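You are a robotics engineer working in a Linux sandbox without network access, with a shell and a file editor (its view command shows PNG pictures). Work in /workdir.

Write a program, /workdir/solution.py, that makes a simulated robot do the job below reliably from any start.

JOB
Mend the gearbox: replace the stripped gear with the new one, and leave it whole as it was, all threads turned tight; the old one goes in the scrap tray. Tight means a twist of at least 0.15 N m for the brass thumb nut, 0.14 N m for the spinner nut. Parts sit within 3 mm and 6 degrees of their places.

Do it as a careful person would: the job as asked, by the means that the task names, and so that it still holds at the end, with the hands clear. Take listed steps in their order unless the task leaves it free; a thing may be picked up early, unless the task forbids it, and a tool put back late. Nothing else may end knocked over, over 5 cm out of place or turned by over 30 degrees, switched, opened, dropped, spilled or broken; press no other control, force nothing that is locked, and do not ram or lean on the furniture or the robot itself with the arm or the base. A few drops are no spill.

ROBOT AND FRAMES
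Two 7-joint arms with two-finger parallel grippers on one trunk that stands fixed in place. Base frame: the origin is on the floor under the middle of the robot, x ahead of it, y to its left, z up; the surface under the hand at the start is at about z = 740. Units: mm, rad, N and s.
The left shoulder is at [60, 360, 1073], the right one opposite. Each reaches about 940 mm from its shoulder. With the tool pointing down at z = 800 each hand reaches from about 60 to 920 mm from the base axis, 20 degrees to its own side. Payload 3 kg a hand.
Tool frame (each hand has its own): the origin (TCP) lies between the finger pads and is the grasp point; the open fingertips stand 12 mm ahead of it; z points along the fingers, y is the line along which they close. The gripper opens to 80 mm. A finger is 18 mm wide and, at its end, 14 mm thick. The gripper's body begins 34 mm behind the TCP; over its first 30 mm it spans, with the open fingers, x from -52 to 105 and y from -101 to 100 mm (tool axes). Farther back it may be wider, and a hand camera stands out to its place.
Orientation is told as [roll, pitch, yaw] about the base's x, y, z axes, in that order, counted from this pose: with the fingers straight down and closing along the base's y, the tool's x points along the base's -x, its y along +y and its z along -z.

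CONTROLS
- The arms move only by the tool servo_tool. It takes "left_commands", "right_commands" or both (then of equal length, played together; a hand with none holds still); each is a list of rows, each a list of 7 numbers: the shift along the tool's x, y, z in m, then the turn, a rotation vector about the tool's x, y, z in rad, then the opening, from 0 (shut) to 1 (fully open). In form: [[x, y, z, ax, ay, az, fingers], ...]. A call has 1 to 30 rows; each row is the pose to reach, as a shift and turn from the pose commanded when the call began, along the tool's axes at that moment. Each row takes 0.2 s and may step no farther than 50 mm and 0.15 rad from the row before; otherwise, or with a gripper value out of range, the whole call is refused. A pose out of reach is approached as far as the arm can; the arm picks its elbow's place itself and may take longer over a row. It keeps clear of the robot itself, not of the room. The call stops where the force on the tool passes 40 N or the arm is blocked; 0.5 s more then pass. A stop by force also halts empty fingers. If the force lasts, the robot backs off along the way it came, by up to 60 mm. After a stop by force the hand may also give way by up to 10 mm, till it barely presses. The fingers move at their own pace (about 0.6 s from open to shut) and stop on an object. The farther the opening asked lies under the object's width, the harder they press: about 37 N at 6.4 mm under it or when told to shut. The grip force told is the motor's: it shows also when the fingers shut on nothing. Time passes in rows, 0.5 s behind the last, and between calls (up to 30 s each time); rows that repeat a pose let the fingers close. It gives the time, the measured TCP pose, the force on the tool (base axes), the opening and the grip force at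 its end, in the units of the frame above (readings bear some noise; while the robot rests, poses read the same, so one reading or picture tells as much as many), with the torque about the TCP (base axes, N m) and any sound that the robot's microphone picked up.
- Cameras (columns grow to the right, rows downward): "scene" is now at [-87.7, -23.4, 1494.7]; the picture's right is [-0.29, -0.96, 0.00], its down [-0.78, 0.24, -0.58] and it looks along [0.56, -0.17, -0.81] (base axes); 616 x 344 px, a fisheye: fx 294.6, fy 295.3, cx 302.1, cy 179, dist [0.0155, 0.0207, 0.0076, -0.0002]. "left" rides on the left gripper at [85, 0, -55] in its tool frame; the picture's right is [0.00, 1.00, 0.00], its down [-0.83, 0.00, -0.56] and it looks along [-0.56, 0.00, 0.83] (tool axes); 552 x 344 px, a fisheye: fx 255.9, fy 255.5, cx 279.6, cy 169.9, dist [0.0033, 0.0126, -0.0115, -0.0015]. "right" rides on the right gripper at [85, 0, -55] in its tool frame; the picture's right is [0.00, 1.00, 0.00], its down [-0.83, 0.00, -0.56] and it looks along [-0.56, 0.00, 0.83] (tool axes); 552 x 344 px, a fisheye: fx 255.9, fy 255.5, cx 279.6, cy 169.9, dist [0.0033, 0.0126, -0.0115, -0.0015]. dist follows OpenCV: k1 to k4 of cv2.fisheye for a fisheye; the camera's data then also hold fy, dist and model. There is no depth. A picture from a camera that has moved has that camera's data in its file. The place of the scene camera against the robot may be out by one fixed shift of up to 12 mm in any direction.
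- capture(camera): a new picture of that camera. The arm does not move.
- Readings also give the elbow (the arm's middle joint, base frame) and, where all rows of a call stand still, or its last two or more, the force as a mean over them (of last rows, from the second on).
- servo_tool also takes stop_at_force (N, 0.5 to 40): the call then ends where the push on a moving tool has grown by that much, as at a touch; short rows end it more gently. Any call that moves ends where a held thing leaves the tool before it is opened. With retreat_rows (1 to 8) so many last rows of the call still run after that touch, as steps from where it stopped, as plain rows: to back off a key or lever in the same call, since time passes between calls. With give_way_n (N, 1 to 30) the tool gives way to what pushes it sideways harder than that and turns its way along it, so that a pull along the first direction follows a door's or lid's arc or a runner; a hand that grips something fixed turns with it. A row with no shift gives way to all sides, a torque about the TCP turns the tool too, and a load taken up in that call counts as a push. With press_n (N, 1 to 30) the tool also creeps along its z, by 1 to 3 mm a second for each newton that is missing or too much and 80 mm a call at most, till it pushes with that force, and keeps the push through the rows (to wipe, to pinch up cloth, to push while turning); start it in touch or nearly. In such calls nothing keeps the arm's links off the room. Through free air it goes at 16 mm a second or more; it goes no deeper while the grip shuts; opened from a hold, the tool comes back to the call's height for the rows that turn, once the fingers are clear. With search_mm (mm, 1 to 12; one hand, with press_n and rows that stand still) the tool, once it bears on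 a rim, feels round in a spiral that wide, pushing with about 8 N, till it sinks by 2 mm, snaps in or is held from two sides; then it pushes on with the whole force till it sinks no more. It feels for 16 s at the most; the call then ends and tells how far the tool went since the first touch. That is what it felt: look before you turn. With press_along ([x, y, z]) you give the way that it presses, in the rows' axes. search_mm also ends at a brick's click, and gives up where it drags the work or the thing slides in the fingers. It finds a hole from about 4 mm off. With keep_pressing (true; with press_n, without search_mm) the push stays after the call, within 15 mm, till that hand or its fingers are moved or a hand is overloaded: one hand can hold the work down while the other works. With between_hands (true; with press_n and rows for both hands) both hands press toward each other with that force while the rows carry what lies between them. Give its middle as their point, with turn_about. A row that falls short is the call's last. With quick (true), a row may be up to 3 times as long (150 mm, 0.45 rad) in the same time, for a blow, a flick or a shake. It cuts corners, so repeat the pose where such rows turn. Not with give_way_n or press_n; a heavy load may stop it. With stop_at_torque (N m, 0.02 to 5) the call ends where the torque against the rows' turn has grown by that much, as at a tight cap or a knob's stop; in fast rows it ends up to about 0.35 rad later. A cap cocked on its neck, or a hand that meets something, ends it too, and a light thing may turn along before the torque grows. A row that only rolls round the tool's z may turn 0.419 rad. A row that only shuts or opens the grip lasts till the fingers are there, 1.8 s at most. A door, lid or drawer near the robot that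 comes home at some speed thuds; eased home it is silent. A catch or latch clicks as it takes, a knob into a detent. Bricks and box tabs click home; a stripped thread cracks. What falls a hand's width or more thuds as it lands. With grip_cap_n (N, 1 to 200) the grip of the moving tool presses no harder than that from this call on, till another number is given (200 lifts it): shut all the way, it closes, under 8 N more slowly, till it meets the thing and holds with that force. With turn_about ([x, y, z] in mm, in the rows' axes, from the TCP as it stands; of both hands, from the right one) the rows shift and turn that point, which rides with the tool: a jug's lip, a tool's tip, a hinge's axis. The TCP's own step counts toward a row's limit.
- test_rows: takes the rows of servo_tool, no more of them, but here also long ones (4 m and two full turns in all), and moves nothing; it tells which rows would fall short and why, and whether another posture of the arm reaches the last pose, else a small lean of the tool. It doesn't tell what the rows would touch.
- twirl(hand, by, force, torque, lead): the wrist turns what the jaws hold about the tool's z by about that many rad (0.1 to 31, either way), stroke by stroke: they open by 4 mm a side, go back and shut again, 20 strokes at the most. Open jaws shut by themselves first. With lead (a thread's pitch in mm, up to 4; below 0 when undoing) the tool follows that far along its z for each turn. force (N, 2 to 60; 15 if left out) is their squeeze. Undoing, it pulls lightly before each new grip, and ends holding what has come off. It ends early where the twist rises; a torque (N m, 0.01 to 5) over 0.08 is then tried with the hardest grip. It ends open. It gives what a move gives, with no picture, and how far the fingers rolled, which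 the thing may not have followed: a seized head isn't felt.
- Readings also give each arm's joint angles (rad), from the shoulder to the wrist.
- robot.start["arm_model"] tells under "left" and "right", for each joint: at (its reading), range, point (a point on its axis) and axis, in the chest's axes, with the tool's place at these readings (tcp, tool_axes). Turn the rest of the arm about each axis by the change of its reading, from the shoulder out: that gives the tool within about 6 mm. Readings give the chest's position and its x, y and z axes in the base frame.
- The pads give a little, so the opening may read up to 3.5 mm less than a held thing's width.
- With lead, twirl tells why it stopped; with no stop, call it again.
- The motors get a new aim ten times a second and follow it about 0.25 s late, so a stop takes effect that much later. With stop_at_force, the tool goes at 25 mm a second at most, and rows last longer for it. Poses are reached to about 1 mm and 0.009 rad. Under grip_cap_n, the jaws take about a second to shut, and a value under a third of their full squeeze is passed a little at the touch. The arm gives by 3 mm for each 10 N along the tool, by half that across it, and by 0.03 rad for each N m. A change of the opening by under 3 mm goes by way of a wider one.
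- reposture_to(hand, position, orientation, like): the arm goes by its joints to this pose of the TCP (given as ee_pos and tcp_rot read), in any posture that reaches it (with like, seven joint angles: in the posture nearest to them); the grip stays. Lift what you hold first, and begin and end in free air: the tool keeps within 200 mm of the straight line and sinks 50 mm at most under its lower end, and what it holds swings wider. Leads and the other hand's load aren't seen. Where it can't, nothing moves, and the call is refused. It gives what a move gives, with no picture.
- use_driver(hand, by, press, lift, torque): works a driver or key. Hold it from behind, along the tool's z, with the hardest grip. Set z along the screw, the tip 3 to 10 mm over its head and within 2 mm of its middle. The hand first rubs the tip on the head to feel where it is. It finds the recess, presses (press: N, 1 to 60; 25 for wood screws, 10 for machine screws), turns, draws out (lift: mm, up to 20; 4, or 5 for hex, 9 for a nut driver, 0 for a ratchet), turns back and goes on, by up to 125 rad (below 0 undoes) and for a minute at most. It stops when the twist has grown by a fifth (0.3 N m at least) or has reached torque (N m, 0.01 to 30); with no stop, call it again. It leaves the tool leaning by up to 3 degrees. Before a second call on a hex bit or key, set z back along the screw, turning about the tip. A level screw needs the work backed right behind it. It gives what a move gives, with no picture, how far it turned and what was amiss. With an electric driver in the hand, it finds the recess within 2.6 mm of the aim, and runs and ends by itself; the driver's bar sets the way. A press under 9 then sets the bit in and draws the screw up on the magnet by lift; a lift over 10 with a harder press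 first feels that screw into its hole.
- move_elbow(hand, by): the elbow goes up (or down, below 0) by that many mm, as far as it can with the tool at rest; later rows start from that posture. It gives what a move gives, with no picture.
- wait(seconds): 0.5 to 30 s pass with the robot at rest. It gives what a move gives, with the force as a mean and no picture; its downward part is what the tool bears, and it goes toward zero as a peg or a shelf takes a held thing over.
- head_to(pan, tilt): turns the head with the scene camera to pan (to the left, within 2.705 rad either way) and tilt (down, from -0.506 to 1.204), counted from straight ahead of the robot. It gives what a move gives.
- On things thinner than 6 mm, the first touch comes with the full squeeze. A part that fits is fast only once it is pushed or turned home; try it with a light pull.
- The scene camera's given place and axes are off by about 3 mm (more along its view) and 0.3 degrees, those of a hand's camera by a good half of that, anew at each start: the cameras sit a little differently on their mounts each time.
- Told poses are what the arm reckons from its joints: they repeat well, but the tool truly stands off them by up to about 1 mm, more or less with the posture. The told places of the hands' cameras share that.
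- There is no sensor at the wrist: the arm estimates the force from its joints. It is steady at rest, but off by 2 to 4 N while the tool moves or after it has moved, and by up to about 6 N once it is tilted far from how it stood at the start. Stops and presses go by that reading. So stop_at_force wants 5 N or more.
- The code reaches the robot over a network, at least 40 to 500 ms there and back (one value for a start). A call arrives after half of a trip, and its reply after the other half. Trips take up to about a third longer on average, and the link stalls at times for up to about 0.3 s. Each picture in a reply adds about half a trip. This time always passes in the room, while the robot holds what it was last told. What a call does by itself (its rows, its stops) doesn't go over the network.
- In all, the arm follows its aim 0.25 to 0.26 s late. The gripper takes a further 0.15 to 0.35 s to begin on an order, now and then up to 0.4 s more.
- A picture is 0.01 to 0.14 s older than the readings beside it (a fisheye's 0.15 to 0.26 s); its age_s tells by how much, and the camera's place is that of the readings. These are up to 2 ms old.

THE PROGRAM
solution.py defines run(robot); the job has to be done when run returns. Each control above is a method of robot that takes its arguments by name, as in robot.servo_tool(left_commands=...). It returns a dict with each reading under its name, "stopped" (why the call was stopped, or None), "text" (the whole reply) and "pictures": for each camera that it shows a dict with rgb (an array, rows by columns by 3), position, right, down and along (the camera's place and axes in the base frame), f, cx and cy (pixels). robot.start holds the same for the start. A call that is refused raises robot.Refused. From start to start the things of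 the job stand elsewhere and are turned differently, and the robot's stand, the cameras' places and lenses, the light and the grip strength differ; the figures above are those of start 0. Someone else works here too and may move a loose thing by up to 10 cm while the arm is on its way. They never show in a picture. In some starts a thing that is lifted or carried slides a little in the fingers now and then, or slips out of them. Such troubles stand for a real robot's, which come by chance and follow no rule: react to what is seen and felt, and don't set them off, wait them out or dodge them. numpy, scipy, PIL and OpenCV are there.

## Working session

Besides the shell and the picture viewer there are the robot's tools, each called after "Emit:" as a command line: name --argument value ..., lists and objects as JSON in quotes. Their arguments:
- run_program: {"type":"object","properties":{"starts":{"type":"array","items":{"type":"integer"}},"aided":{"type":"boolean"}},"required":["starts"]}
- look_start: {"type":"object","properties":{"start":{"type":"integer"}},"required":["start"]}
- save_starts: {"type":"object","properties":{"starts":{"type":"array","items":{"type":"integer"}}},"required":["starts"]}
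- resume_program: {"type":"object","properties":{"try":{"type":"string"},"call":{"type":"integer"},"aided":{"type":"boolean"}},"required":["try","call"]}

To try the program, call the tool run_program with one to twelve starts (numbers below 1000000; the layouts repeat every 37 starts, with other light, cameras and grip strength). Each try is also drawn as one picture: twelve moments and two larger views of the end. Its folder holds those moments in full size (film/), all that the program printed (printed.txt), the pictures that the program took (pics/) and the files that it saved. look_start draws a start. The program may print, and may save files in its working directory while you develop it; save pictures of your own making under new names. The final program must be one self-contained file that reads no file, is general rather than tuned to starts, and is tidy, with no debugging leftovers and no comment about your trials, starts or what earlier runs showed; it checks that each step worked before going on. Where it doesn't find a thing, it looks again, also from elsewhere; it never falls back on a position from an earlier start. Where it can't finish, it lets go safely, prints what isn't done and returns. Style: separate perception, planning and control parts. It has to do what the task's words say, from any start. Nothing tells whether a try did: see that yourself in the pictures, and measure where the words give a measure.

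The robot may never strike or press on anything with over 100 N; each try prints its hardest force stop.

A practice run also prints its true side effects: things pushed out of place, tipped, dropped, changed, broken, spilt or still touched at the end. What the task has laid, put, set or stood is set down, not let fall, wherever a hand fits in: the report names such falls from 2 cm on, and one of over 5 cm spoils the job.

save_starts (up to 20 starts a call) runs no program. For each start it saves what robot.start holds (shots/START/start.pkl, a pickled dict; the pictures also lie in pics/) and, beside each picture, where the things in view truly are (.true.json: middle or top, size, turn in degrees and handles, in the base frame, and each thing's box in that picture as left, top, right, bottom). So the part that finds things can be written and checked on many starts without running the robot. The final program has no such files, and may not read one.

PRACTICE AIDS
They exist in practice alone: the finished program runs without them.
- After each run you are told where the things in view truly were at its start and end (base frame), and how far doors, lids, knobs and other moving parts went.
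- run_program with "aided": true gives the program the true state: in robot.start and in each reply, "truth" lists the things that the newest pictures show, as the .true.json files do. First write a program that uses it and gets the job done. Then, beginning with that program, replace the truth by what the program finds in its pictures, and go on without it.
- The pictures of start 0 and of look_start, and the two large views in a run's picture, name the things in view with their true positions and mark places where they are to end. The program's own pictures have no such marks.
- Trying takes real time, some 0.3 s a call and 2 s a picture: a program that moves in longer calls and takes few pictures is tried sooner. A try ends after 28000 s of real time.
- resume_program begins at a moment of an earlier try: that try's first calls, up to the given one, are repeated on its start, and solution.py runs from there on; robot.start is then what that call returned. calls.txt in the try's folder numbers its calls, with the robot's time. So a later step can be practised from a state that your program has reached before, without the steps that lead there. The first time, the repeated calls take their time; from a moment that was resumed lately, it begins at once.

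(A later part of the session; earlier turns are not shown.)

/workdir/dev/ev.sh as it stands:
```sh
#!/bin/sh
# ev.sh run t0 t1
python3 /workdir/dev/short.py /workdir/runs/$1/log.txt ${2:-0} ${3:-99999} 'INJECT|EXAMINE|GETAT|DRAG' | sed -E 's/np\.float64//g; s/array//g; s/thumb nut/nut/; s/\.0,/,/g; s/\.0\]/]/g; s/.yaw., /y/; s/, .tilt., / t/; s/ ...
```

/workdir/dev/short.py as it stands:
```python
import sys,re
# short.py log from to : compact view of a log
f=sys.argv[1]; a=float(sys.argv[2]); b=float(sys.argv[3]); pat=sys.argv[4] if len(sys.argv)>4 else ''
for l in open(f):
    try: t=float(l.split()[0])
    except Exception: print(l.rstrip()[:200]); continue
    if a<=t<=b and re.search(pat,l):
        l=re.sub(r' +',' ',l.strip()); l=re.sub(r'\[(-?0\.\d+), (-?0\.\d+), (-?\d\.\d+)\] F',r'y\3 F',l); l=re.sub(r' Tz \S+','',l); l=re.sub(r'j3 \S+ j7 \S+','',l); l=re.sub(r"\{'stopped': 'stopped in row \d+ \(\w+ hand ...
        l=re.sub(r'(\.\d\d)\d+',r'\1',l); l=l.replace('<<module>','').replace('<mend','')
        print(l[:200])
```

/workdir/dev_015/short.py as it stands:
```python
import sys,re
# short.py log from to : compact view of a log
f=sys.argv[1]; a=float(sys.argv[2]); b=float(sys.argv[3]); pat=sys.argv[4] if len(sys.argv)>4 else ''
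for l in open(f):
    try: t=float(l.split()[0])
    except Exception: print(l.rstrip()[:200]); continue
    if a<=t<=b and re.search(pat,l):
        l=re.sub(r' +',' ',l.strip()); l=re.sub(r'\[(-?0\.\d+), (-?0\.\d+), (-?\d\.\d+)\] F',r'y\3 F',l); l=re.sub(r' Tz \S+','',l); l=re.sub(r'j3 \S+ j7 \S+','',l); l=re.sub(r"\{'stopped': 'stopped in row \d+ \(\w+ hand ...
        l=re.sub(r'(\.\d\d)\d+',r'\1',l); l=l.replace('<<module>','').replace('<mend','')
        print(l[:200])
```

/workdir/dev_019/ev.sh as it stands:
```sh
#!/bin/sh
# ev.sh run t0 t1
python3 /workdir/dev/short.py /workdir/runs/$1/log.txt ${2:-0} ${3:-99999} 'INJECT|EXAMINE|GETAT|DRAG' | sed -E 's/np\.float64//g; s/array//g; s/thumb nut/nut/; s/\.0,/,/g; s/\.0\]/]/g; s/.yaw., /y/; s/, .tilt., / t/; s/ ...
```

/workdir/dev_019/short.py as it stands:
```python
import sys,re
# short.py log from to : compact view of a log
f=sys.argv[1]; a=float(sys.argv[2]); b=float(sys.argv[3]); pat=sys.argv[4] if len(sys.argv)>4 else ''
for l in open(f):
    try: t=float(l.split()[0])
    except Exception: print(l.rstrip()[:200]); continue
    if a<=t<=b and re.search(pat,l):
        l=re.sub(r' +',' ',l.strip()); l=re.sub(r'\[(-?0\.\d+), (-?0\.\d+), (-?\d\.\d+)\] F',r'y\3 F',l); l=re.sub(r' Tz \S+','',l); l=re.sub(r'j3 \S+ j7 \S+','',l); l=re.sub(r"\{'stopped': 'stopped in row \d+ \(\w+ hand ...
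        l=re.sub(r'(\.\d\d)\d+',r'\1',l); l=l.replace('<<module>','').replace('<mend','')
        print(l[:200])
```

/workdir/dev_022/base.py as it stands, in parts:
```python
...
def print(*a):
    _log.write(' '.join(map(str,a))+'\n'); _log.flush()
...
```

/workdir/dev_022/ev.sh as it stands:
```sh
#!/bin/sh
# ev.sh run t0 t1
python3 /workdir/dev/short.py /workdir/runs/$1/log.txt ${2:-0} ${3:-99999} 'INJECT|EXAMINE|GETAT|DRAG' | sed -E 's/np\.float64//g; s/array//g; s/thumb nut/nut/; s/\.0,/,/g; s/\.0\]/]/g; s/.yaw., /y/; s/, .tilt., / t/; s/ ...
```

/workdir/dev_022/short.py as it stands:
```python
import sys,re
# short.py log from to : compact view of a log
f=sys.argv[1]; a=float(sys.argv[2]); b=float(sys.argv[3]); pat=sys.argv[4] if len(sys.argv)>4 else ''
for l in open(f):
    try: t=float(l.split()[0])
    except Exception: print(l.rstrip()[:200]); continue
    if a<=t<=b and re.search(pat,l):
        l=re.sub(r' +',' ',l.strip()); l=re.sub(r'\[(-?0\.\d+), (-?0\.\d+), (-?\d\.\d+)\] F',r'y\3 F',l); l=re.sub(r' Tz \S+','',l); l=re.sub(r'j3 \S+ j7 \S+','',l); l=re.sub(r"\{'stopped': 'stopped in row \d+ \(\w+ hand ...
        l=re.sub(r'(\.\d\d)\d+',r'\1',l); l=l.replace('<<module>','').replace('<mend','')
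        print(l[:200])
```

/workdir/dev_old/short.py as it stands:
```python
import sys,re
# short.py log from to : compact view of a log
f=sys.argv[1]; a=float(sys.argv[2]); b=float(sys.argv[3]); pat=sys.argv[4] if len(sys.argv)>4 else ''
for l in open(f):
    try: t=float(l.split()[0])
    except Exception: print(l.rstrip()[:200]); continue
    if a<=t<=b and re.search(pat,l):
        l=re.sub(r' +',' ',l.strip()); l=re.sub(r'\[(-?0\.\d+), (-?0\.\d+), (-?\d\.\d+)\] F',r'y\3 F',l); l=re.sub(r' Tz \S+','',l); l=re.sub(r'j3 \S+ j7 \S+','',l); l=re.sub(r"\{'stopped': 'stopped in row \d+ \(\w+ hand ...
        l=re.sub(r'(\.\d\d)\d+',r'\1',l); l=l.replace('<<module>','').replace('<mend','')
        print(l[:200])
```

```bash
cd /workdir && for s in 24 25; do sed -i '/Traceback/,$d' runs/023_start$s/log.txt; done; python3 dev/short.py runs/023_start25/log.txt 1200 1280 | cut -c1-200 | grep -v 'capture\|travel<examine'| tail -24; echo; python3 dev/short.py runs/023_start24/log.txt 1180 1456 | cut -c1-200 | grep -v 'capture\|travel<examine' | tail -60
```

```text
1214.6 #597 release<grip<close_on l [749.9 150.1 867.4] y-1.56 F [-0.9, 0.9, 0.1] w 31.8 g0 
1214.6 MISHAP the fingers did not close on the propeller
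1216.0 #598 travel<locate<get_at l [749.8 150.2 928.5] y-1.56 F [0.0, 0.9, -0.7] w 31.8 g0 
1217.6 #599 travel<locate<get_at l [750.3 149. 927.6] y-1.56 F [0.5, 0.4, -1.0] w 80.1 g0 
1240.0 EXAMINE propeller [559.83 163.29 747. ] True [553.16 163. 740. ] yaw -102 lean 180 slope 0 astray TRUE ([552.0, 162.0, 745.0], 'yaw', -101.0, 'tilt', 180)
1240.0 GETAT propeller [553.16 163. 740. ] lean 0 side 1 pitch 0 turn 0
1243.0 #612 travel<pick_up<take l [621.7 148.7 928.5] y2.90 F [-0.4, 2.3, -0.9] w 80.1 g0 
1246.3 #613 travel<pick_up<take l [553.1 162.7 928.3] y-1.77 F [1.0, 0.8, 0.4] w 32.2 g0 
1248.2 #614 travel<pick_up<take l [552.7 163.1 783.3] y-1.77 F [-0.3, 2.4, 3.2] w 32.2 g0 
1250.3 #615 feel_down<pick_up<take l [553.6 163.2 756.5] y-1.77 F [0.5, 1.6, 2.3] w 32.2 g0 
1251.5 #616 feel_down<pick_up<take l [553.5 163.1 753.5] y-1.77 F [-0.7, 1.1, 1.9] w 32.2 g0 
1252.8 #617 grip<pick_up<take l [553.5 163.1 753.5] y-1.77 F [-0.9, 1.1, 2.0] w 17.1 g40  {propelle [-0.5 -1.1 -8.5] y-101 t180}
1255.6 #618 carry<turn_over<take l [620. 60.5 806.1] y-1.57 F [-0.4, 1.8, 0.3] w 17.1 g40  {propelle [ 0. -0.5 -8.1] y-90 t180}
1257.1 #619 turn_over<take<fit l [620.2 59.4 918.3] y-1.56 F [-1.1, 0.9, -1.2] w 16.8 g40  {propelle [-0.2 -0.4 -8.3] y-84 t180}
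1260.6 #620 turn_over<take<fit r [ 560.2 -189.5 1028.9] [1.57, 0.00, -0.00] F [-0.3, -0.8, -0.6] w 39.9 g0 
1264.9 #621 turn_over<take<fit r [619.4 -20. 908.9] [1.57, 0.0, 0.0] F [0.0, -0.3, -0.9] w 39.9 g0 
1266.6 #622 turn_over<take<fit r [619.7 -20. 909.7] [1.56, -0.00, 0.0] F [-0.7, -0.3, 1.3] w 1.4 g40 
1268.1 #623 turn_over<take<fit l [620.4 60.2 917.3] y-1.56 F [-0.1, 0.8, -0.9] w 50.0 g0 
1274.2 #624 turn_over<take<fit r [620.7 -21.4 911.1] [-1.57, 0.00, 3.14] F [-1.2, -1.0, -1.0] w 0.3 g40 
1276.0 #625 turn_over<take<fit l [620.2 60.5 917.4] y-1.56 F [-0.1, 1.2, -0.6] w 17.8 g40  {propelle [-0.2 -1.5 -5.4] y-97 t11}
1277.5 #626 turn_over<take<fit r [619.7 -20.6 911. ] [-1.57, 0.00, 3.14] F [-0.4, 0.3, 0.2] w 39.5 g0 
1278.4 #627 turn_over<take<fit r [619.7 -20.6 911. ] [-1.57, 0.00, 3.14] F [-0.4, 0.4, -0.2] w 39.5 g0 
1278.4 MISHAP the right hand was stopped: it fell short
1279.7 #628 unclasp<_run_code l [620.2 60.4 917.4] y-1.56 F [-0.2, 1.5, -0.6] w 31.8 g0 

1254.4 #690 travel<locate<get_at l [614.3 273.3 927.9] y-1.59 F [3.8, 1.7, -2.0] w 79.8 g0 
1255.8 #691 travel<locate<get_at l [688. 201.3 928.5] y-1.59 F [0.4, 1.8, -0.5] w 79.8 g0 
1275.7 EXAMINE propeller [679.28 219.85 747. ] True [678.38 218.74 740. ] yaw -86 lean 0 slope 0 TRUE ([679.0, 217.0, 745.0], 'yaw', -87.0, 'tilt', 0)
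1278.5 #704 travel<drag<slide l [615.9 223.9 927.7] y-0.07 F [1.1, 2.1, -1.2] w 79.8 g0 
1280.8 #705 travel<drag<slide l [615.6 224.4 928.2] y0.00 F [1.2, 1.0, -1.7] w 3.5 g0 
1282.0 #706 travel<drag<slide l [677. 218.8 927.4] y-0.00 F [2.3, 1.1, -0.7] w 3.5 g0 
1283.8 #707 travel<drag<slide l [676.9 218.6 788.5] y0.00 F [1.5, 1.5, -2.3] w 3.5 g0 
1287.2 #708 feel_down<drag<slide l [676.7 218.4 763.5] y-0.00 F [2.5, 0.3, 0.8] w 3.5 g0  STOP the force on the tool changed 
1288.1 #709 feel_down<drag<slide l [676.8 218.3 763.2] y-0.00 F [1.9, -0.4, 2.4] w 3.5 g0 
1288.9 #710 feel_down<drag<slide l [676.6 218.3 763.3] y-0.00 F [2.7, -0.4, -0.3] w 3.5 g0 
1295.0 #711 drag<slide<get_at l [610.9 219.3 753.6] y-0.00 F [8.0, 0.0, 8.9] w 3.5 g0 
1295.8 #712 drag<slide<get_at l [605.8 218.9 756.7] y-0.00 F [1.6, 0.8, -0.1] w 3.5 g0 
1295.8 MISHAP the left hand was stopped: it fell short
1297.6 #713 travel<locate<get_at l [606.3 218.6 928.2] y-0.00 F [2.0, 0.2, -0.7] w 3.5 g0 
1302.0 #714 travel<locate<get_at l [606.4 218.5 928.6] y-1.50 F [0.8, 0.2, -2.4] w 79.5 g0 
1303.2 #715 travel<locate<get_at l [678.3 219.1 928.4] y-1.50 F [1.1, 0.2, -1.1] w 79.5 g0 
1324.0 EXAMINE propeller [651.74 191.08 747. ] True [647.66 217.51 744.66] yaw -90 lean 0 slope 0 astray TRUE ([648.0, 216.0, 750.0], 'yaw', -89.0, 'tilt', 67)
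1326.7 #728 travel<drag<slide l [714.8 181.5 928.5] y3.00 F [0.8, 0.6, -1.0] w 79.5 g0 
1332.5 #729 travel<drag<slide l [647.7 217.6 927.6] y-0.00 F [1.5, 2.1, -0.1] w 3.8 g0 
1334.2 #730 travel<drag<slide l [648.1 218.1 791.9] y-0.00 F [0.4, 0.4, -0.7] w 3.8 g0 
1337.1 #731 feel_down<drag<slide l [647.6 217.1 772.2] y-0.00 F [1.1, 1.2, -0.6] w 3.8 g0  STOP the force on the tool changed 
1337.9 #732 feel_down<drag<slide l [647.9 217.3 771.9] y-0.00 F [0.3, -0.3, 3.3] w 4.0 g0 
1338.7 #733 feel_down<drag<slide l [647. 217.1 772.1] y-0.00 F [0.1, 0.5, -1.3] w 3.8 g0 
1344.8 #734 drag<slide<get_at l [611. 217.7 752.3] y0.00 F [7.9, 1.6, 6.2] w 3.8 g0 
1345.6 #735 drag<slide<get_at l [606.8 217.2 756. ] y-0.00 F [0.4, 2.7, -1.0] w 3.8 g0 
1345.6 DRAG Pose(pos=array([647.66, 217.51, 766.66]), yaw=0.0, pitch=np.float64(0.0), roll=0.0) [607.66 217.51 762. ]
1347.4 #736 travel<locate<get_at l [606.7 217.3 922.4] y-0.00 F [1.3, 1.6, -0.8] w 3.8 g0 
1349.6 #737 travel<locate<get_at l [606.1 217.3 924.9] y-1.56 F [2.1, 2.7, -1.6] w 80.0 g0 
1370.4 EXAMINE propeller [638.69 221.51 747. ] True [640.72 218.8 740. ] yaw -82 lean 180 slope 0 astray TRUE ([641.0, 219.0, 745.0], 'yaw', -82.0, 'tilt', 180)
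1373.2 #750 travel<drag<slide l [701.8 215.4 927.6] y3.04 F [0.5, 1.6, 0.3] w 80.0 g0 
1378.8 #751 travel<drag<slide l [641. 219.2 927.6] y0.00 F [2.1, 1.8, -0.8] w 4.0 g0 
1380.6 #752 travel<drag<slide l [640. 218.3 786.7] y0.00 F [2.0, 3.6, -0.3] w 4.0 g0 
1384.0 #753 feel_down<drag<slide l [641.4 217.6 762.2] y0.00 F [2.0, 1.5, -1.2] w 4.0 g0  STOP the force on the tool changed 
1384.9 #754 feel_down<drag<slide l [641.4 218. 762.2] y-0.00 F [-0.1, 0.7, 3.2] w 4.0 g1 
1385.7 #755 feel_down<drag<slide l [640.3 218.1 762.2] y-0.00 F [2.0, 2.2, -2.2] w 4.0 g0 
1391.8 #756 drag<slide<get_at l [602.8 218.7 762. ] y-0.00 F [4.3, 0.1, 9.7] w 4.0 g0 
1392.6 #757 drag<slide<get_at l [600.9 218.3 766.2] y-0.00 F [0.7, 1.3, -1.5] w 4.0 g0 
1392.6 DRAG Pose(pos=array([640.72, 218.8 , 762. ]), yaw=-4.44e-16, pitch=np.float64(0.0), roll=0.0) [600.72 218.8 762. ]
1394.4 #758 travel<locate<get_at l [600.8 218.8 922.4] y-0.00 F [0.4, 2.5, 0.3] w 4.0 g0 
1396.3 #759 travel<locate<get_at l [600. 219.3 925.9] y-1.43 F [1.3, 1.9, -1.0] w 79.8 g0 
1417.2 EXAMINE propeller [600.72 223.77 747. ] True [601.26 221.08 740. ] yaw -83 lean 180 slope 0 astray TRUE ([601.0, 220.0, 745.0], 'yaw', -83.0, 'tilt', 180)
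1417.2 GETAT propeller [601.26 221.08 740. ] lean 0 side 1 pitch 0 turn 0
1420.0 #772 travel<pick_up<take l [663.6 216.9 927.4] y3.03 F [2.5, 0.4, 1.1] w 79.8 g0 
1423.4 #773 travel<pick_up<take l [601.5 221. 928.2] y-1.44 F [2.2, 1.6, -0.9] w 32.5 g0 
1425.2 #774 travel<pick_up<take l [601.7 220.9 784. ] y-1.44 F [0.9, 0.3, 0.9] w 32.5 g0 
1427.1 #775 feel_down<pick_up<take l [601.1 220.5 756.1] y-1.44 F [0.2, -1.2, -0.1] w 32.5 g0 
1428.1 #776 feel_down<pick_up<take l [600.7 220.6 753.3] y-1.44 F [1.1, 0.3, -0.9] w 32.5 g0 
1429.3 #777 grip<pick_up<take l [600.7 220.7 753.2] y-1.44 F [1.9, -0.1, -0.9] w 17.0 g36  {propelle [ 0.3 -0.7 -8.2] y-83 t180}
1432.1 #778 carry<turn_over<take l [619.6 60.2 802.4] y-1.56 F [2.5, 2.3, -0.1] w 17.0 g36  {propelle [-0.6 -1.2 -8.4] y-90 t180}
1433.6 #779 turn_over<take<fit l [620.5 60.6 918.6] y-1.56 F [2.0, 0.8, -1.5] w 17.0 g36  {propelle [-0.5 -0.6 -7.6] y-90 t180}
1436.8 #780 turn_over<take<fit r [ 560.2 -190.4 1030. ] [1.56, -0.00, 0.0] F [2.1, 1.1, 2.6] w 40.0 g0 
1441.0 #781 turn_over<take<fit r [619.9 -20.1 909.5] [1.56, 0.0, -0.00] F [-0.3, 0.7, 3.1] w 40.0 g0 
1442.3 #782 turn_over<take<fit r [619.6 -19.9 909.6] [1.57, -0.01, -0.00] F [-1.1, 1.3, 1.4] w 2.0 g36 
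1443.9 #783 turn_over<take<fit l [619.8 59. 918.1] y-1.57 F [1.2, 1.7, -1.7] w 50.2 g0 
1450.1 #784 turn_over<take<fit r [618.9 -20.2 908.9] [-1.57, 0.00, 3.13] F [2.1, -1.6, 2.4] w 0.5 g36 
1452.0 #785 turn_over<take<fit l [619.8 59.4 917.9] y-1.57 F [1.5, 0.6, -1.5] w 18.2 g36  {propelle [ 0.2 -0.4 -7.9] y-91 t12}
1453.3 #786 turn_over<take<fit r [618.9 -20.1 909.1] [-1.57, 0.00, 3.13] F [0.5, -0.2, 2.7] w 39.5 g0 
1454.1 #787 turn_over<take<fit r [618.9 -20.1 909.1] [-1.57, 0.00, 3.13] F [0.8, -0.2, 2.5] w 39.5 g0 
1454.1 MISHAP the right hand was stopped: it fell short
1455.1 #788 unclasp<_run_code l [619.8 59.4 918. ] y-1.57 F [0.5, 0.8, -0.7] w 32.2 g0 
```

```bash
cd /workdir && grep -n '#62[3-8] ' runs/023_start25/log.txt | cut -c1-260; grep -n '^62[3-8]' runs/023_start25/calls.txt | cut -c1-400; grep -h 'turn_over' runs/023_start*/log.txt | grep ' r \[' | cut -c1-200 | awk 'NR<=60'
```

```text
676: 1268.1 #623 turn_over<take<fit l [620.4  60.2 917.3] [0.003, 0.002, -1.569] F [-0.1, 0.8, -0.9] Tz -0.04 w 50.0 g0 j3 -0.7 j7 -1.4  
677: 1274.2 #624 turn_over<take<fit r [620.7 -21.4 911.1] [-1.573, 0.007, 3.14] F [-1.2, -1.0, -1.0] Tz 0.4 w 0.3 g40 j3 0.5 j7 2.1  
678: 1276.0 #625 turn_over<take<fit l [620.2  60.5 917.4] [-0.002, 0.002, -1.567] F [-0.1, 1.2, -0.6] Tz -0.04 w 17.8 g40 j3 -0.7 j7 -1.4  {propelle [-0.2 -1.5 -5.4] y-97 t11} 
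679: 1277.5 #626 turn_over<take<fit r [619.7 -20.6 911. ] [-1.572, 0.005, 3.14] F [-0.4, 0.3, 0.2] Tz 0.48 w 39.5 g0 j3 0.5 j7 2.1  
680: 1278.4 #627 turn_over<take<fit r [619.7 -20.6 911. ] [-1.572, 0.005, 3.14] F [-0.4, 0.4, -0.2] Tz 0.52 w 39.5 g0 j3 0.5 j7 2.1  
682: 1279.7 #628 unclasp<<module><_run_code l [620.2  60.4 917.4] [0.002, 0.002, -1.569] F [-0.2, 1.5, -0.6] Tz -0.19 w 31.8 g0 j3 -0.7 j7 -1.4  
623:623 1268.1 s servo_tool
624:624 1274.2 s servo_tool
625:625 1276.0 s servo_tool
626:626 1277.5 s servo_tool
627:627 1278.4 s servo_tool
628:628 1279.7 s servo_tool
  917.2 #454 turn_over<take<fit r [ 561.1 -190.1 1029.2] [1.565, 0.0, 0.002] F [1.1, -1.3, 2.7] Tz -0.08 w 40.1 g0 j3 -0.3 j7 -0.9  {'stops so far': '1, the hardest at 40 N'}
  921.4 #455 turn_over<take<fit r [620.2 -20.4 910.1] [1.572, -0.002, 0.002] F [0.2, -0.9, 1.4] Tz -0.27 w 40.1 g0 j3 -0.1 j7 -1.0  {'stops so far': '1, the hardest at 40 N'}
  922.8 #456 turn_over<take<fit r [620.6 -19.2 910.3] [1.572, -0.016, 0.002] F [0.0, -0.7, 1.8] Tz -0.18 w 2.0 g38 j3 -0.1 j7 -1.0  {'stops so far': '1, the hardest at 40 N'}
  929.7 #458 turn_over<take<fit r [619.8 -19.7 909.5] [-1.571, 0.016, 3.14] F [1.2, -0.4, 1.2] Tz -0.1 w 0.7 g37 j3 0.3 j7 2.1  {'stops so far': '1, the hardest at 40 N'}
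  933.0 #460 turn_over<take<fit r [619.8 -19.3 910. ] [-1.571, 0.017, 3.142] F [0.6, 0.1, 2.0] Tz -0.2 w 39.4 g0 j3 0.3 j7 2.1  {'stops so far': '1, the hardest at 40 N'}
  939.4 #461 turn_over<take<fit r [ 570.1 -169.4 1005.4] [1.574, -0.018, -0.005] F [0.7, -0.2, 1.4] Tz -0.17 w 39.4 g0 j3 0.2 j7 -1.0  {'stops so far': '1, the hardest at 40 N'}
  942.6 #462 turn_over<take<fit r [ 465.1 -479.4 1125.3] [0.004, -0.019, -0.005] F [1.0, -0.5, 1.3] Tz 0.0 w 39.4 g0 j3 0.1 j7 -0.3  {'stops so far': '1, the hardest at 40 N'}
  463.5 #227 turn_over<take<strip r [ 560.3 -189.4 1030.9] [1.569, 0.002, -0.002] F [-3.0, 0.0, 5.3] Tz -0.47 w 39.9 g0 j3 0.4 j7 -0.9  
  467.8 #228 turn_over<take<strip r [620.4 -19.6 910. ] [1.571, 0.003, 0.0] F [-2.2, -2.3, 5.1] Tz -0.36 w 39.9 g0 j3 0.5 j7 -1.1  
  469.2 #229 turn_over<take<strip r [620.8 -19.9 910.2] [1.573, -0.016, 0.0] F [-4.1, -1.3, 6.4] Tz -0.62 w 2.3 g32 j3 0.5 j7 -1.1  
  476.2 #231 turn_over<take<strip r [620.5 -20.2 910.4] [-1.573, 0.01, -3.14] F [-1.9, 0.1, 5.4] Tz -0.4 w 0.8 g31 j3 0.5 j7 2.1  
  478.9 #233 turn_over<take<strip r [620.1 -20.4 909.9] [-1.573, 0.012, -3.138] F [-2.1, -0.3, 4.6] Tz -0.35 w 39.5 g0 j3 0.5 j7 2.1  
  485.4 #234 turn_over<take<strip r [ 570.8 -170.2 1004.8] [1.574, -0.014, -0.002] F [-2.9, -1.6, 5.6] Tz -0.49 w 39.5 g0 j3 0.2 j7 -1.0  
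  488.6 #235 turn_over<take<strip r [ 467.5 -480.5 1125.5] [0.005, -0.012, 0.0] F [-0.2, 0.8, -0.1] Tz -0.04 w 39.5 g0 j3 0.2 j7 -0.4  
 1717.0 #865 turn_over<take<fit r [ 558.3 -189.9 1030.2] [1.574, -0.009, 0.004] F [-3.6, -0.3, 5.6] Tz -0.46 w 39.5 g0 j3 0.1 j7 -0.9  
 1721.3 #866 turn_over<take<fit r [619.3 -19.6 909.5] [1.573, -0.005, 0.002] F [-1.6, -1.2, 5.1] Tz -0.28 w 39.5 g0 j3 0.2 j7 -1.1  
 1722.9 #867 turn_over<take<fit r [620.1 -20.6 910.4] [1.574, -0.018, 0.004] F [-3.0, -0.6, 4.6] Tz -0.45 w 1.9 g31 j3 0.2 j7 -1.1  
 1729.8 #869 turn_over<take<fit r [620.2 -20.4 910.3] [-1.571, 0.012, -3.142] F [-1.1, -1.9, 5.1] Tz -0.3 w 0.8 g31 j3 0.5 j7 2.1  
 1733.0 #871 turn_over<take<fit r [620.2 -20.7 910.4] [-1.571, 0.014, -3.141] F [-2.6, -1.7, 4.1] Tz -0.46 w 39.5 g0 j3 0.5 j7 2.1  
 1739.4 #872 turn_over<take<fit r [ 570.4 -169.7 1005.1] [1.571, -0.012, -0.002] F [0.1, -1.6, 4.6] Tz -0.17 w 39.5 g0 j3 0.3 j7 -1.0  
 1742.7 #873 turn_over<take<fit r [ 467.1 -480.3 1126.2] [0.009, -0.014, -0.003] F [-0.5, 1.4, -1.2] Tz -0.04 w 39.5 g0 j3 0.2 j7 -0.4  
 1436.8 #780 turn_over<take<fit r [ 560.2 -190.4 1030. ] [1.568, -0.003, 0.0] F [2.1, 1.1, 2.6] Tz 0.27 w 40.0 g0 j3 -0.4 j7 -0.9  
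 1441.0 #781 turn_over<take<fit r [619.9 -20.1 909.5] [1.567, 0.0, -0.004] F [-0.3, 0.7, 3.1] Tz 0.1 w 40.0 g0 j3 -0.2 j7 -1.0  
 1442.3 #782 turn_over<take<fit r [619.6 -19.9 909.6] [1.576, -0.012, -0.002] F [-1.1, 1.3, 1.4] Tz 0.17 w 2.0 g36 j3 -0.2 j7 -1.0  
 1450.1 #784 turn_over<take<fit r [618.9 -20.2 908.9] [-1.574, 0.004, 3.136] F [2.1, -1.6, 2.4] Tz 0.27 w 0.5 g36 j3 0.5 j7 2.1  
 1453.3 #786 turn_over<take<fit r [618.9 -20.1 909.1] [-1.574, 0.005, 3.136] F [0.5, -0.2, 2.7] Tz 0.11 w 39.5 g0 j3 0.5 j7 2.1  
 1454.1 #787 turn_over<take<fit r [618.9 -20.1 909.1] [-1.574, 0.005, 3.136] F [0.8, -0.2, 2.5] Tz 0.14 w 39.5 g0 j3 0.5 j7 2.1  
 1260.6 #620 turn_over<take<fit r [ 560.2 -189.5 1028.9] [1.572, 0.002, -0.005] F [-0.3, -0.8, -0.6] Tz 0.74 w 39.9 g0 j3 -0.3 j7 -0.9  
 1264.9 #621 turn_over<take<fit r [619.4 -20.  908.9] [1.571, 0.0, 0.0] F [0.0, -0.3, -0.9] Tz 0.68 w 39.9 g0 j3 -0.1 j7 -1.0  
 1266.6 #622 turn_over<take<fit r [619.7 -20.  909.7] [1.569, -0.009, 0.0] F [-0.7, -0.3, 1.3] Tz 0.6 w 1.4 g40 j3 -0.1 j7 -1.0  
 1274.2 #624 turn_over<take<fit r [620.7 -21.4 911.1] [-1.573, 0.007, 3.14] F [-1.2, -1.0, -1.0] Tz 0.4 w 0.3 g40 j3 0.5 j7 2.1  
 1277.5 #626 turn_over<take<fit r [619.7 -20.6 911. ] [-1.572, 0.005, 3.14] F [-0.4, 0.3, 0.2] Tz 0.48 w 39.5 g0 j3 0.5 j7 2.1  
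 1278.4 #627 turn_over<take<fit r [619.7 -20.6 911. ] [-1.572, 0.005, 3.14] F [-0.4, 0.4, -0.2] Tz 0.52 w 39.5 g0 j3 0.5 j7 2.1  
  390.6 #184 turn_over<take<strip r [ 561.2 -190.5 1030.4] [1.57, -0.005, 0.0] F [-0.3, -1.2, 2.0] Tz -0.18 w 40.0 g0 j3 -0.3 j7 -0.9  
  395.6 #185 turn_over<take<strip r [619.9 -21.  910.1] [1.571, 0.005, -0.003] F [-0.6, -0.7, 1.4] Tz -0.32 w 40.0 g0 j3 -0.1 j7 -1.0  
  397.1 #186 turn_over<take<strip r [619.8 -20.5 909.5] [1.572, -0.016, -0.002] F [0.2, -0.2, 2.9] Tz -0.21 w 1.9 g39 j3 -0.1 j7 -1.0  
  404.0 #188 turn_over<take<strip r [619.6 -20.4 909.8] [-1.571, 0.017, 3.14] F [-1.2, -0.5, 1.9] Tz -0.36 w 0.4 g40 j3 0.2 j7 2.1  
  406.7 #190 turn_over<take<strip r [619.8 -20.2 909.9] [-1.571, 0.019, 3.138] F [-1.0, 0.4, 2.7] Tz -0.28 w 39.6 g0 j3 0.2 j7 2.1  
  413.2 #191 turn_over<take<strip r [ 570.1 -170.6 1003.9] [1.573, -0.019, -0.005] F [0.0, 0.1, 0.9] Tz -0.19 w 39.6 g0 j3 0.1 j7 -1.0  
  416.5 #192 turn_over<take<strip r [ 465.8 -481.1 1124.2] [0.004, -0.016, 0.0] F [0.3, 1.6, -0.2] Tz -0.15 w 39.6 g0 j3 0.1 j7 -0.3  
```

```bash
cd /workdir && cp solution.py /tmp/sol_023.py && (cat dev/p_head.py dev/p_perc.py dev/p_plan.py dev/p_ctrl.py; cat <<'E'

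def run(robot):
    s = robot.start
    print(s['text'][:1500])
    print(s['left_joint angles'], s['right_joint angles'], s['left_elbow'], s['right_elbow'])
    pos = np.array(s['right_ee_pos'])
    for name, rows in (('back', [[0, 0, -0.035, 0, 0, 0, 0.5], [0, 0, -0.07, 0, 0, 0, 0.5]]), ('small', [[0, 0, -0.005, 0, 0, 0, 0.5]])):
        print(name, robot.test_rows(right_commands=rows)['text'][:600])
    r = robot.servo_tool(right_commands=[[0, 0, -0.035, 0, 0, 0, 0.5], [0, 0, -0.07, 0, 0, 0, 0.5]])
    print(r['text'][:1500], r['stopped'])
E
) > solution.py; tail -3 runs/023_start25/calls.txt
```

```text
626 1277.5 s servo_tool
627 1278.4 s servo_tool
628 1279.7 s servo_tool
```

Emit:
resume_program --try "023_start25" --call 627 --aided true

```text
start 25: the program ran to its end; ended at 1280 s after 3 calls; force stops 0; side effects: dv propeller is still touched; picture: runs/024_start25/film.png
truly, at the start (base frame, mm): new gear middle [620.0, -72.0, 763.0], turned -164.0 degrees; gear guard middle [750.0, 150.0, 826.0], turned -90.0 degrees; slow flyer propeller middle [750.0, 150.0, 859.0], turned -90.0 degrees; brass thumb nut middle [750.0, 206.0, 837.0], turned -90.0 degrees; brass thumb nut middle [750.0, 94.0, 837.0], turned -90.0 degrees; spinner nut middle [750.0, 150.0, 880.0], turned -90.0 degrees; stripped gear middle [750.0, 150.0, 831.0], turned -90.0 degrees; scrap tray top [785.0, -30.0, 744.0], turned -159.0 degrees; drive parts board middle [730.0, 415.0, 752.0], turned -90.0 degrees
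truly, at the end (base frame, mm): new gear middle [620.0, -72.0, 763.0], turned -164.0 degrees; gear guard middle [750.0, 149.0, 826.0], turned -90.0 degrees; slow flyer propeller middle [620.0, 58.0, 911.0], turned -101.0 degrees; brass thumb nut middle [624.0, 474.0, 756.0], turned 43.0 degrees; brass thumb nut middle [623.0, 355.0, 756.0], turned -37.0 degrees; spinner nut middle [626.0, 415.0, 765.0], turned 10.0 degrees; stripped gear middle [750.0, 150.0, 831.0], turned -90.0 degrees; scrap tray top [785.0, -30.0, 744.0], turned -159.0 degrees; scrap tray middle [785.0, -30.0, 754.0], turned -159.0 degrees; quad propeller middle [656.0, -410.0, 763.0], turned -90.0 degrees; quad propeller middle [712.0, -410.0, 763.0], turned -90.0 degrees; propeller board middle [740.0, -410.0, 752.0], turned -90.0 degrees; quad propeller middle [768.0, -410.0, 763.0], turned -90.0 degrees; quad propeller middle [824.0, -410.0, 763.0], turned -90.0 degrees; drive parts board middle [730.0, 415.0, 752.0], turned -90.0 degrees
time: 1278.4
left_ee_pos: [620.0, 60.7, 917.3]
left_tcp_rot: [0.002, 0.002, -1.569]
left_wrist_force: [-0.2, 1.5, -0.5]
left_ft_torque: [-0.07, -0.12, -0.18]
left_gripper_width: 16.8
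left_gripper_force: 40.5
left_joint angles: [1.115, 0.552, -0.689, 1.861, 0.44, 0.885, -1.354]
left_elbow: [204.0, 186.1, 1309.1]
right_ee_pos: [619.8, -20.7, 911.0]
right_tcp_rot: [-1.572, 0.005, 3.14]
right_wrist_force: [-0.4, 0.4, -0.2]
right_ft_torque: [-0.2, 0.2, 0.52]
right_gripper_width: 39.5
right_gripper_force: 0.1
right_joint angles: [-0.147, 0.726, 0.452, 1.92, 1.599, 1.216, 2.079]
right_elbow: [327.9, -362.9, 1260.0]
right hand out of reach, approached as far as the arm can: row 1 (row 1: joint 7 at its end (1 is at the shoulder); short by 35.0 mm and 0.017 rad)
right joints allow a turn about the tool's z of: [0.0, -5.585]
chest position: [0.0, 0.0, 1072.9]
chest axes: [[1.0, 0.0, 0.0], [0.0, 1.0, 0.0], [0.0, 0.0, 1.0]]
head pan, tilt: [0.093, 0.668]
[1.115, 0.552, -0.689, 1.861, 0.44, 0.885, -1.354] [-0.147, 0.726, 0.452, 1.92, 1.599, 1.216, 2.079] [204.0, 186.1, 1309.1] [327.9, -362.9, 1260.0]
back every row is in reach
small every row is in reach
time: 1280.1
left_ee_pos: [620.0, 59.8, 917.5]
left_tcp_rot: [0.002, 0.003, -1.569]
left_wrist_force: [-0.6, 1.0, 0.1]
left_ft_torque: [0.01, -0.14, -0.07]
left_gripper_width: 16.8
left_gripper_force: 39.7
left_joint angles: [1.115, 0.552, -0.688, 1.861, 0.44, 0.887, -1.353]
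left_elbow: [204.0, 186.1, 1309.1]
right_ee_pos: [619.2, -90.9, 910.8]
right_tcp_rot: [-1.574, 0.014, 3.131]
right_wrist_force: [1.7, -0.6, -0.8]
right_ft_torque: [-0.2, 0.08, 0.82]
right_gripper_width: 39.5
right_gripper_force: 0.0
right_joint angles: [-0.127, 0.658, 0.276, 1.981, 1.58, 1.377, 2.068]
right_elbow: [317.0, -370.1, 1275.0]
right joints allow a turn about the tool's z of: [0.0, -5.585]
chest position: [0.0, 0.0, 1072.9]
chest axes: [[1.0, -0.0001, 0.0], [0.0001, 1.0, 0.0], [0.0, 0.0, 1.0]]
head pan, tilt: [0.093, 0.668] None
```

```bash
cd /workdir && for s in 5 10 15; do echo == $s; sh dev/ev.sh 023_start$s | tail -14; tail -3 runs/023_start$s/printed.txt | cut -c1-200; done; ls runs/023_start5
```

```text
== 5
774.6 EXAMINE guard [720.9 343.1 747. ] True [721.1 343.6 757. ] yaw -90 lean 0 slope 0 TRUE ([721, 345, 759], y-90 t20)
774.6 GETAT guard [721.1 343.6 757. ] lean 0 side 1 pitch 0 turn 0
817.9 EXAMINE guard [717.4 342.8 747. ] True [718.5 344.2 757. ] yaw -90 lean 0 slope 0 TRUE ([717, 345, 758], y-90 t17)
817.9 GETAT guard [718.5 344.2 757. ] lean 0 side 1 pitch 0 turn 0
864.0 EXAMINE guard [718.7 344.3 747. ] True [718.1 344.2 757. ] yaw -90 lean 0 slope 0 TRUE ([718, 345, 758], y-90 t18)
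864.0 GETAT guard [718.1 344.2 757. ] lean 0 side 1 pitch 0 turn 0
907.3 EXAMINE guard [704.9 328.7 747. ] True [718.7 345.2 749.8] yaw -90 lean 90 slope -0 astray TRUE ([718, 346, 767], y-90 t90)
915.7 GETAT spinner nut [625.9 364.1 749. ] lean 0 side 1 pitch 0 turn 0
944.6 DRAG-ROOM made for guard
969.2 EXAMINE guard [705.2 329.2 747. ] True [718.3 344.6 749. ] yaw -90 lean 90 slope 0 astray TRUE ([718, 346, 767], y-90 t90)
977.7 GETAT first nut [626.5 425.6 749. ] lean 0 side 1 pitch 0 turn 0
1001.7 DRAG-ROOM made for guard
1027.2 EXAMINE guard [705.3 327.6 747. ] True [718.5 345.4 749. ] yaw -90 lean 90 slope 0 astray TRUE ([718, 346, 767], y-90 t90)
1053.2 EXAMINE guard [705.0 328.3 747. ] True [718.3 345.0 749. ] yaw -90 lean 90 slope 0 astray TRUE ([718, 346, 767], y-90 t90)
neither hand can get at the guard; leaving it until the gearbox is bare
Stopped: neither hand can get at the guard.
Not done: fg; fp; sp; sg; r; fg; fp; sp; sg.
== 10
399.0 DRAG Pose(pos=([667.1, 388.6, 765.5]), yaw=-1.1e-16, pitch=(0.0), roll=0.0) [596.4 318.5 760. ]
422.2 EXAMINE guard [602.5 328.0 747. ] True [603.2 322.9 740. ] yaw -88 lean 0 slope 0 TRUE ([603, 323, 744], y-88 t0)
422.2 GETAT guard [603.2 322.9 740. ] lean 0 side 1 pitch 0 turn 0
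451.9 GETAT guard [745.1 537.6 757. ] lean 0 side 1 pitch 0 turn 0
467.8 INJECT guard [749.9 205.6 886.5] ['slide_on']
556.8 GETAT guard [599. 314.8 740. ] lean 0 side 1 pitch 0 turn 0
571.8 INJECT guard [749.9 205.6 884.8] ['slide_on']
604.7 GETAT guard [746.1 536.9 757. ] lean 0 side 1 pitch 0 turn 0
639.6 GETAT propeller [682.4 513.8 749. ] lean 0 side 1 pitch 0 turn 0
655.3 INJECT propeller [749.9 249.7 878.6] ['slide_on']
680.0 INJECT propeller [682.3 249.1 882.5] ['carry']
721.6 EXAMINE propeller [669.5 246.9 747. ] True [670.9 245.6 740. ] yaw -67 lean 0 slope 0 TRUE ([671, 246, 745], y-68 t3)
750.6 GETAT guard [745.9 536.7 757. ] lean 0 side 1 pitch 0 turn 0
807.4 EXAMINE propeller [669.8 246.7 747. ] True [670.8 245.2 739.9] yaw -67 lean 0 slope 3 astray TRUE ([671, 246, 745], y-68 t3)
neither hand can get at the propeller; leaving it until the gearbox is bare
Stopped: neither hand can get at the propeller.
Not done: fp; sp; sg.
== 15
619.5 GETAT guard [654.7 355.9 740. ] lean 0 side 1 pitch 0 turn 180
675.9 GETAT propeller [689.3 514.1 749. ] lean 0 side 1 pitch 0 turn 0
690.4 INJECT propeller [674.2 461.0 802.1 ] ['carry', 'slide_on']
741.6 EXAMINE propeller [680.2 472.1 747. ] True [679.2 474.6 749. ] yaw -90 lean 0 slope 0 TRUE ([679, 476, 754], y-91 t0)
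741.6 GETAT propeller [679.2 474.6 749. ] lean 0 side 1 pitch 0 turn 0
765.5 INJECT propeller [749.9 250.2 889.5] ['slide_on']
801.6 GETAT propeller [688.1 512.9 749. ] lean 0 side 1 pitch 0 turn 0
893.9 GETAT guard [746.3 534.5 757. ] lean 0 side 1 pitch 0 turn 0
908.4 INJECT guard [693.4 393.0 803.1 ] ['carry', 'slide_on']
962.1 EXAMINE guard [739.3 512.8 747. ] True [732.9 506.1 757. ] yaw -90 lean 0 slope 0 TRUE ([733, 507, 761], y89 t0)
962.1 GETAT guard [732.9 506.1 757. ] lean 0 side 1 pitch 0 turn 0
981.4 INJECT guard [666.3 343.0 813. ] ['carry', 'slide_on']
1033.5 EXAMINE guard [682.3 391.2 747. ] True [668.3 393.3 745.5 ] yaw -91 lean 0 slope -5 astray TRUE ([668, 393, 750], y89 t5)
1033.5 GETAT guard [668.3 393.3 745.5 ] lean 0 side 1 pitch -25 turn 0
Stopped: there is no free place for the guard.
Not done: fg; fp; sp; sg.
calls.txt
film
film.png
log.txt
meta.jsonl
pics
printed.txt
solution.py
```

```bash
cd /workdir && sh dev/ev.sh 023_start5 560 920; python3 dev/short.py runs/023_start5/log.txt 770 880 | cut -c1-190 | grep -v 'capture\|travel<examine' | head -50; ls runs/023_start5/film
```

```text
665.4 EXAMINE second nut [796.4 88.9 811. ] False TRUE ([626, 426, 756], y47 t0)
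728.1 EXAMINE second nut [ 653.8 -454.5 747. ] False TRUE ([68, -715, 12], y-7 t90)
743.4 INJECT guard [719.6 293.1 801. ] ['carry']
774.6 EXAMINE guard [720.9 343.1 747. ] True [721.1 343.6 757. ] yaw -90 lean 0 slope 0 TRUE ([721, 345, 759], y-90 t20)
774.6 GETAT guard [721.1 343.6 757. ] lean 0 side 1 pitch 0 turn 0
817.9 EXAMINE guard [717.4 342.8 747. ] True [718.5 344.2 757. ] yaw -90 lean 0 slope 0 TRUE ([717, 345, 758], y-90 t17)
817.9 GETAT guard [718.5 344.2 757. ] lean 0 side 1 pitch 0 turn 0
864.0 EXAMINE guard [718.7 344.3 747. ] True [718.1 344.2 757. ] yaw -90 lean 0 slope 0 TRUE ([718, 345, 758], y-90 t18)
864.0 GETAT guard [718.1 344.2 757. ] lean 0 side 1 pitch 0 turn 0
907.3 EXAMINE guard [704.9 328.7 747. ] True [718.7 345.2 749.8] yaw -90 lean 90 slope -0 astray TRUE ([718, 346, 767], y-90 t90)
915.7 GETAT spinner nut [625.9 364.1 749. ] lean 0 side 1 pitch 0 turn 0
774.6 EXAMINE guard [720.9 343.1 747. ] True [721.16 343.64 757. ] yaw -90 lean 0 slope 0 TRUE ([721.0, 345.0, 759.0], 'yaw', -90.0, 'tilt', 20)
774.6 GETAT guard [721.16 343.64 757. ] lean 0 side 1 pitch 0 turn 0
777.8 #339 travel<pick_up<take l [783.8 350.5 928.3] y-3.02 F [-2.4, 1.8, -1.3] w 79.9 g0 
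781.0 #340 travel<pick_up<take l [720.9 323.1 928.5] y-1.56 F [-2.0, 0.7, -1.9] w 79.9 g0 
782.2 #341 travel<pick_up<take l [721.5 323.9 867.5] y-1.56 F [-1.8, 0.0, -0.1] w 79.9 g0 
784.4 #343 pick_up<take<strip l [719.6 301.8 867.9] y-1.56 F [-0.4, 1.6, -1.6] w 50.0 g0 
785.9 #344 pick_up<take<strip l [719.7 300.8 799.5] y-1.57 F [-2.2, 0.7, -0.9] w 50.0 g0 
787.9 #345 feel_down<pick_up<take l [719.3 301.2 770.9] y-1.57 F [-1.6, 0.2, -0.4] w 50.0 g0 
788.9 #346 feel_down<pick_up<take l [719.5 301.4 768.3] y-1.57 F [-2.1, 0.0, -0.4] w 50.0 g0 
790.9 #347 grip<pick_up<take l [722.4 301.1 778. ] y-1.57 F [-2.1, 1.2, 15.2] w 18.1 g39 
792.1 #348 grip<pick_up<take l [722.4 301.1 778. ] y-1.57 F [-2.2, 0.9, 15.1] w 18.1 g39 
793.8 #349 release<grip<pick_up l [722.7 300.9 777.9] y-1.57 F [-2.0, 0.9, -1.5] w 49.6 g0 
793.8 MISHAP the fingers did not close on the guard
795.5 #350 travel<locate<get_at l [719.3 302.3 917.5] y-1.57 F [-1.6, 1.1, -1.6] w 49.6 g0 
795.5 MISHAP the left hand was stopped: it fell short
796.3 #351 travel<locate<get_at l [719.2 302.1 928.1] y-1.57 F [-1.2, 2.3, -1.4] w 49.6 g0 
798.1 #352 travel<locate<get_at l [720.6 345.3 928.1] y-1.57 F [-1.4, 0.2, 0.5] w 79.5 g0 
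817.9 EXAMINE guard [717.45 342.89 747. ] True [718.59 344.2 757. ] yaw -90 lean 0 slope 0 TRUE ([717.0, 345.0, 758.0], 'yaw', -90.0, 'tilt', 17)
817.9 GETAT guard [718.59 344.2 757. ] lean 0 side 1 pitch 0 turn 0
820.8 #365 travel<pick_up<take l [780.8 350.6 927.6] y-3.02 F [-1.6, 1.5, -1.4] w 79.5 g0 
823.9 #366 travel<pick_up<take l [718.5 323.9 928.6] y-1.55 F [-0.7, 0.7, -1.4] w 79.5 g0 
825.1 #367 travel<pick_up<take l [718.8 324.2 868.1] y-1.56 F [-2.3, 1.7, 0.9] w 79.5 g0 
827.3 #369 pick_up<take<strip l [716.5 302.3 867.9] y-1.56 F [-2.0, 0.7, 0.5] w 49.6 g0 
828.8 #370 pick_up<take<strip l [716.5 301.5 798.5] y-1.57 F [-1.6, 1.2, -0.6] w 49.6 g0 
830.8 #371 feel_down<pick_up<take l [716.8 301.7 771.3] y-1.57 F [-0.8, 0.9, -1.1] w 49.6 g0 
831.8 #372 feel_down<pick_up<take l [716.7 301.8 768.3] y-1.57 F [-0.8, 1.4, -0.3] w 49.6 g0 
837.4 #373 grip<pick_up<take l [719.6 301.3 778. ] y-1.58 F [-2.3, 2.0, 13.2] w 17.8 g39 
838.7 #374 grip<pick_up<take l [719.6 301.2 778.1] y-1.58 F [-2.4, 1.9, 13.1] w 17.8 g39 
840.4 #375 release<grip<pick_up l [720.3 301.9 777.6] y-1.58 F [-2.4, 1.8, -0.4] w 50.3 g0 
840.4 MISHAP the fingers did not close on the guard
842.0 #376 travel<locate<get_at l [716.7 301.7 917.7] y-1.57 F [-2.7, 2.2, -2.1] w 50.3 g0 
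842.0 MISHAP the left hand was stopped: it fell short
842.9 #377 travel<locate<get_at l [716.7 302.2 928.5] y-1.57 F [-1.6, 1.3, 0.0] w 50.3 g0 
844.1 #378 travel<locate<get_at l [716.6 345.4 928.4] y-1.57 F [-3.3, 0.9, -0.3] w 79.9 g0 
864.0 EXAMINE guard [718.73 344.3 747. ] True [718.12 344.27 757. ] yaw -90 lean 0 slope 0 TRUE ([718.0, 345.0, 758.0], 'yaw', -90.0, 'tilt', 18)
864.0 GETAT guard [718.12 344.27 757. ] lean 0 side 1 pitch 0 turn 0
867.0 #391 travel<pick_up<take l [782.1 352. 927.9] y-3.02 F [-2.0, 0.8, -1.7] w 79.9 g0 
870.0 #392 travel<pick_up<take l [718.5 324.1 928.4] y-1.57 F [-0.2, 1.0, -1.7] w 79.9 g0 
871.2 #393 travel<pick_up<take l [717.9 323.8 868. ] y-1.57 F [-0.9, -0.6, -0.9] w 79.9 g0 
873.4 #395 pick_up<take<strip l [716.7 302.6 868.2] y-1.57 F [-2.0, 1.1, -0.4] w 50.0 g0 
874.8 #396 pick_up<take<strip l [717.2 302.3 799.4] y-1.58 F [-3.8, 0.8, -0.5] w 50.0 g0 
876.9 #397 feel_down<pick_up<take l [717.4 301.9 771. ] y-1.57 F [-2.6, 2.6, -0.3] w 50.0 g0 
877.9 #398 feel_down<pick_up<take l [717.5 301.9 767.8] y-1.57 F [-1.3, 1.9, 0.0] w 50.0 g0 
00_0s.png
01_46s.png
02_94s.png
03_136s.png
04_193s.png
05_276s.png
06_345s.png
07_475s.png
08_653s.png
09_810s.png
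10_955s.png
11_1061s.png
```

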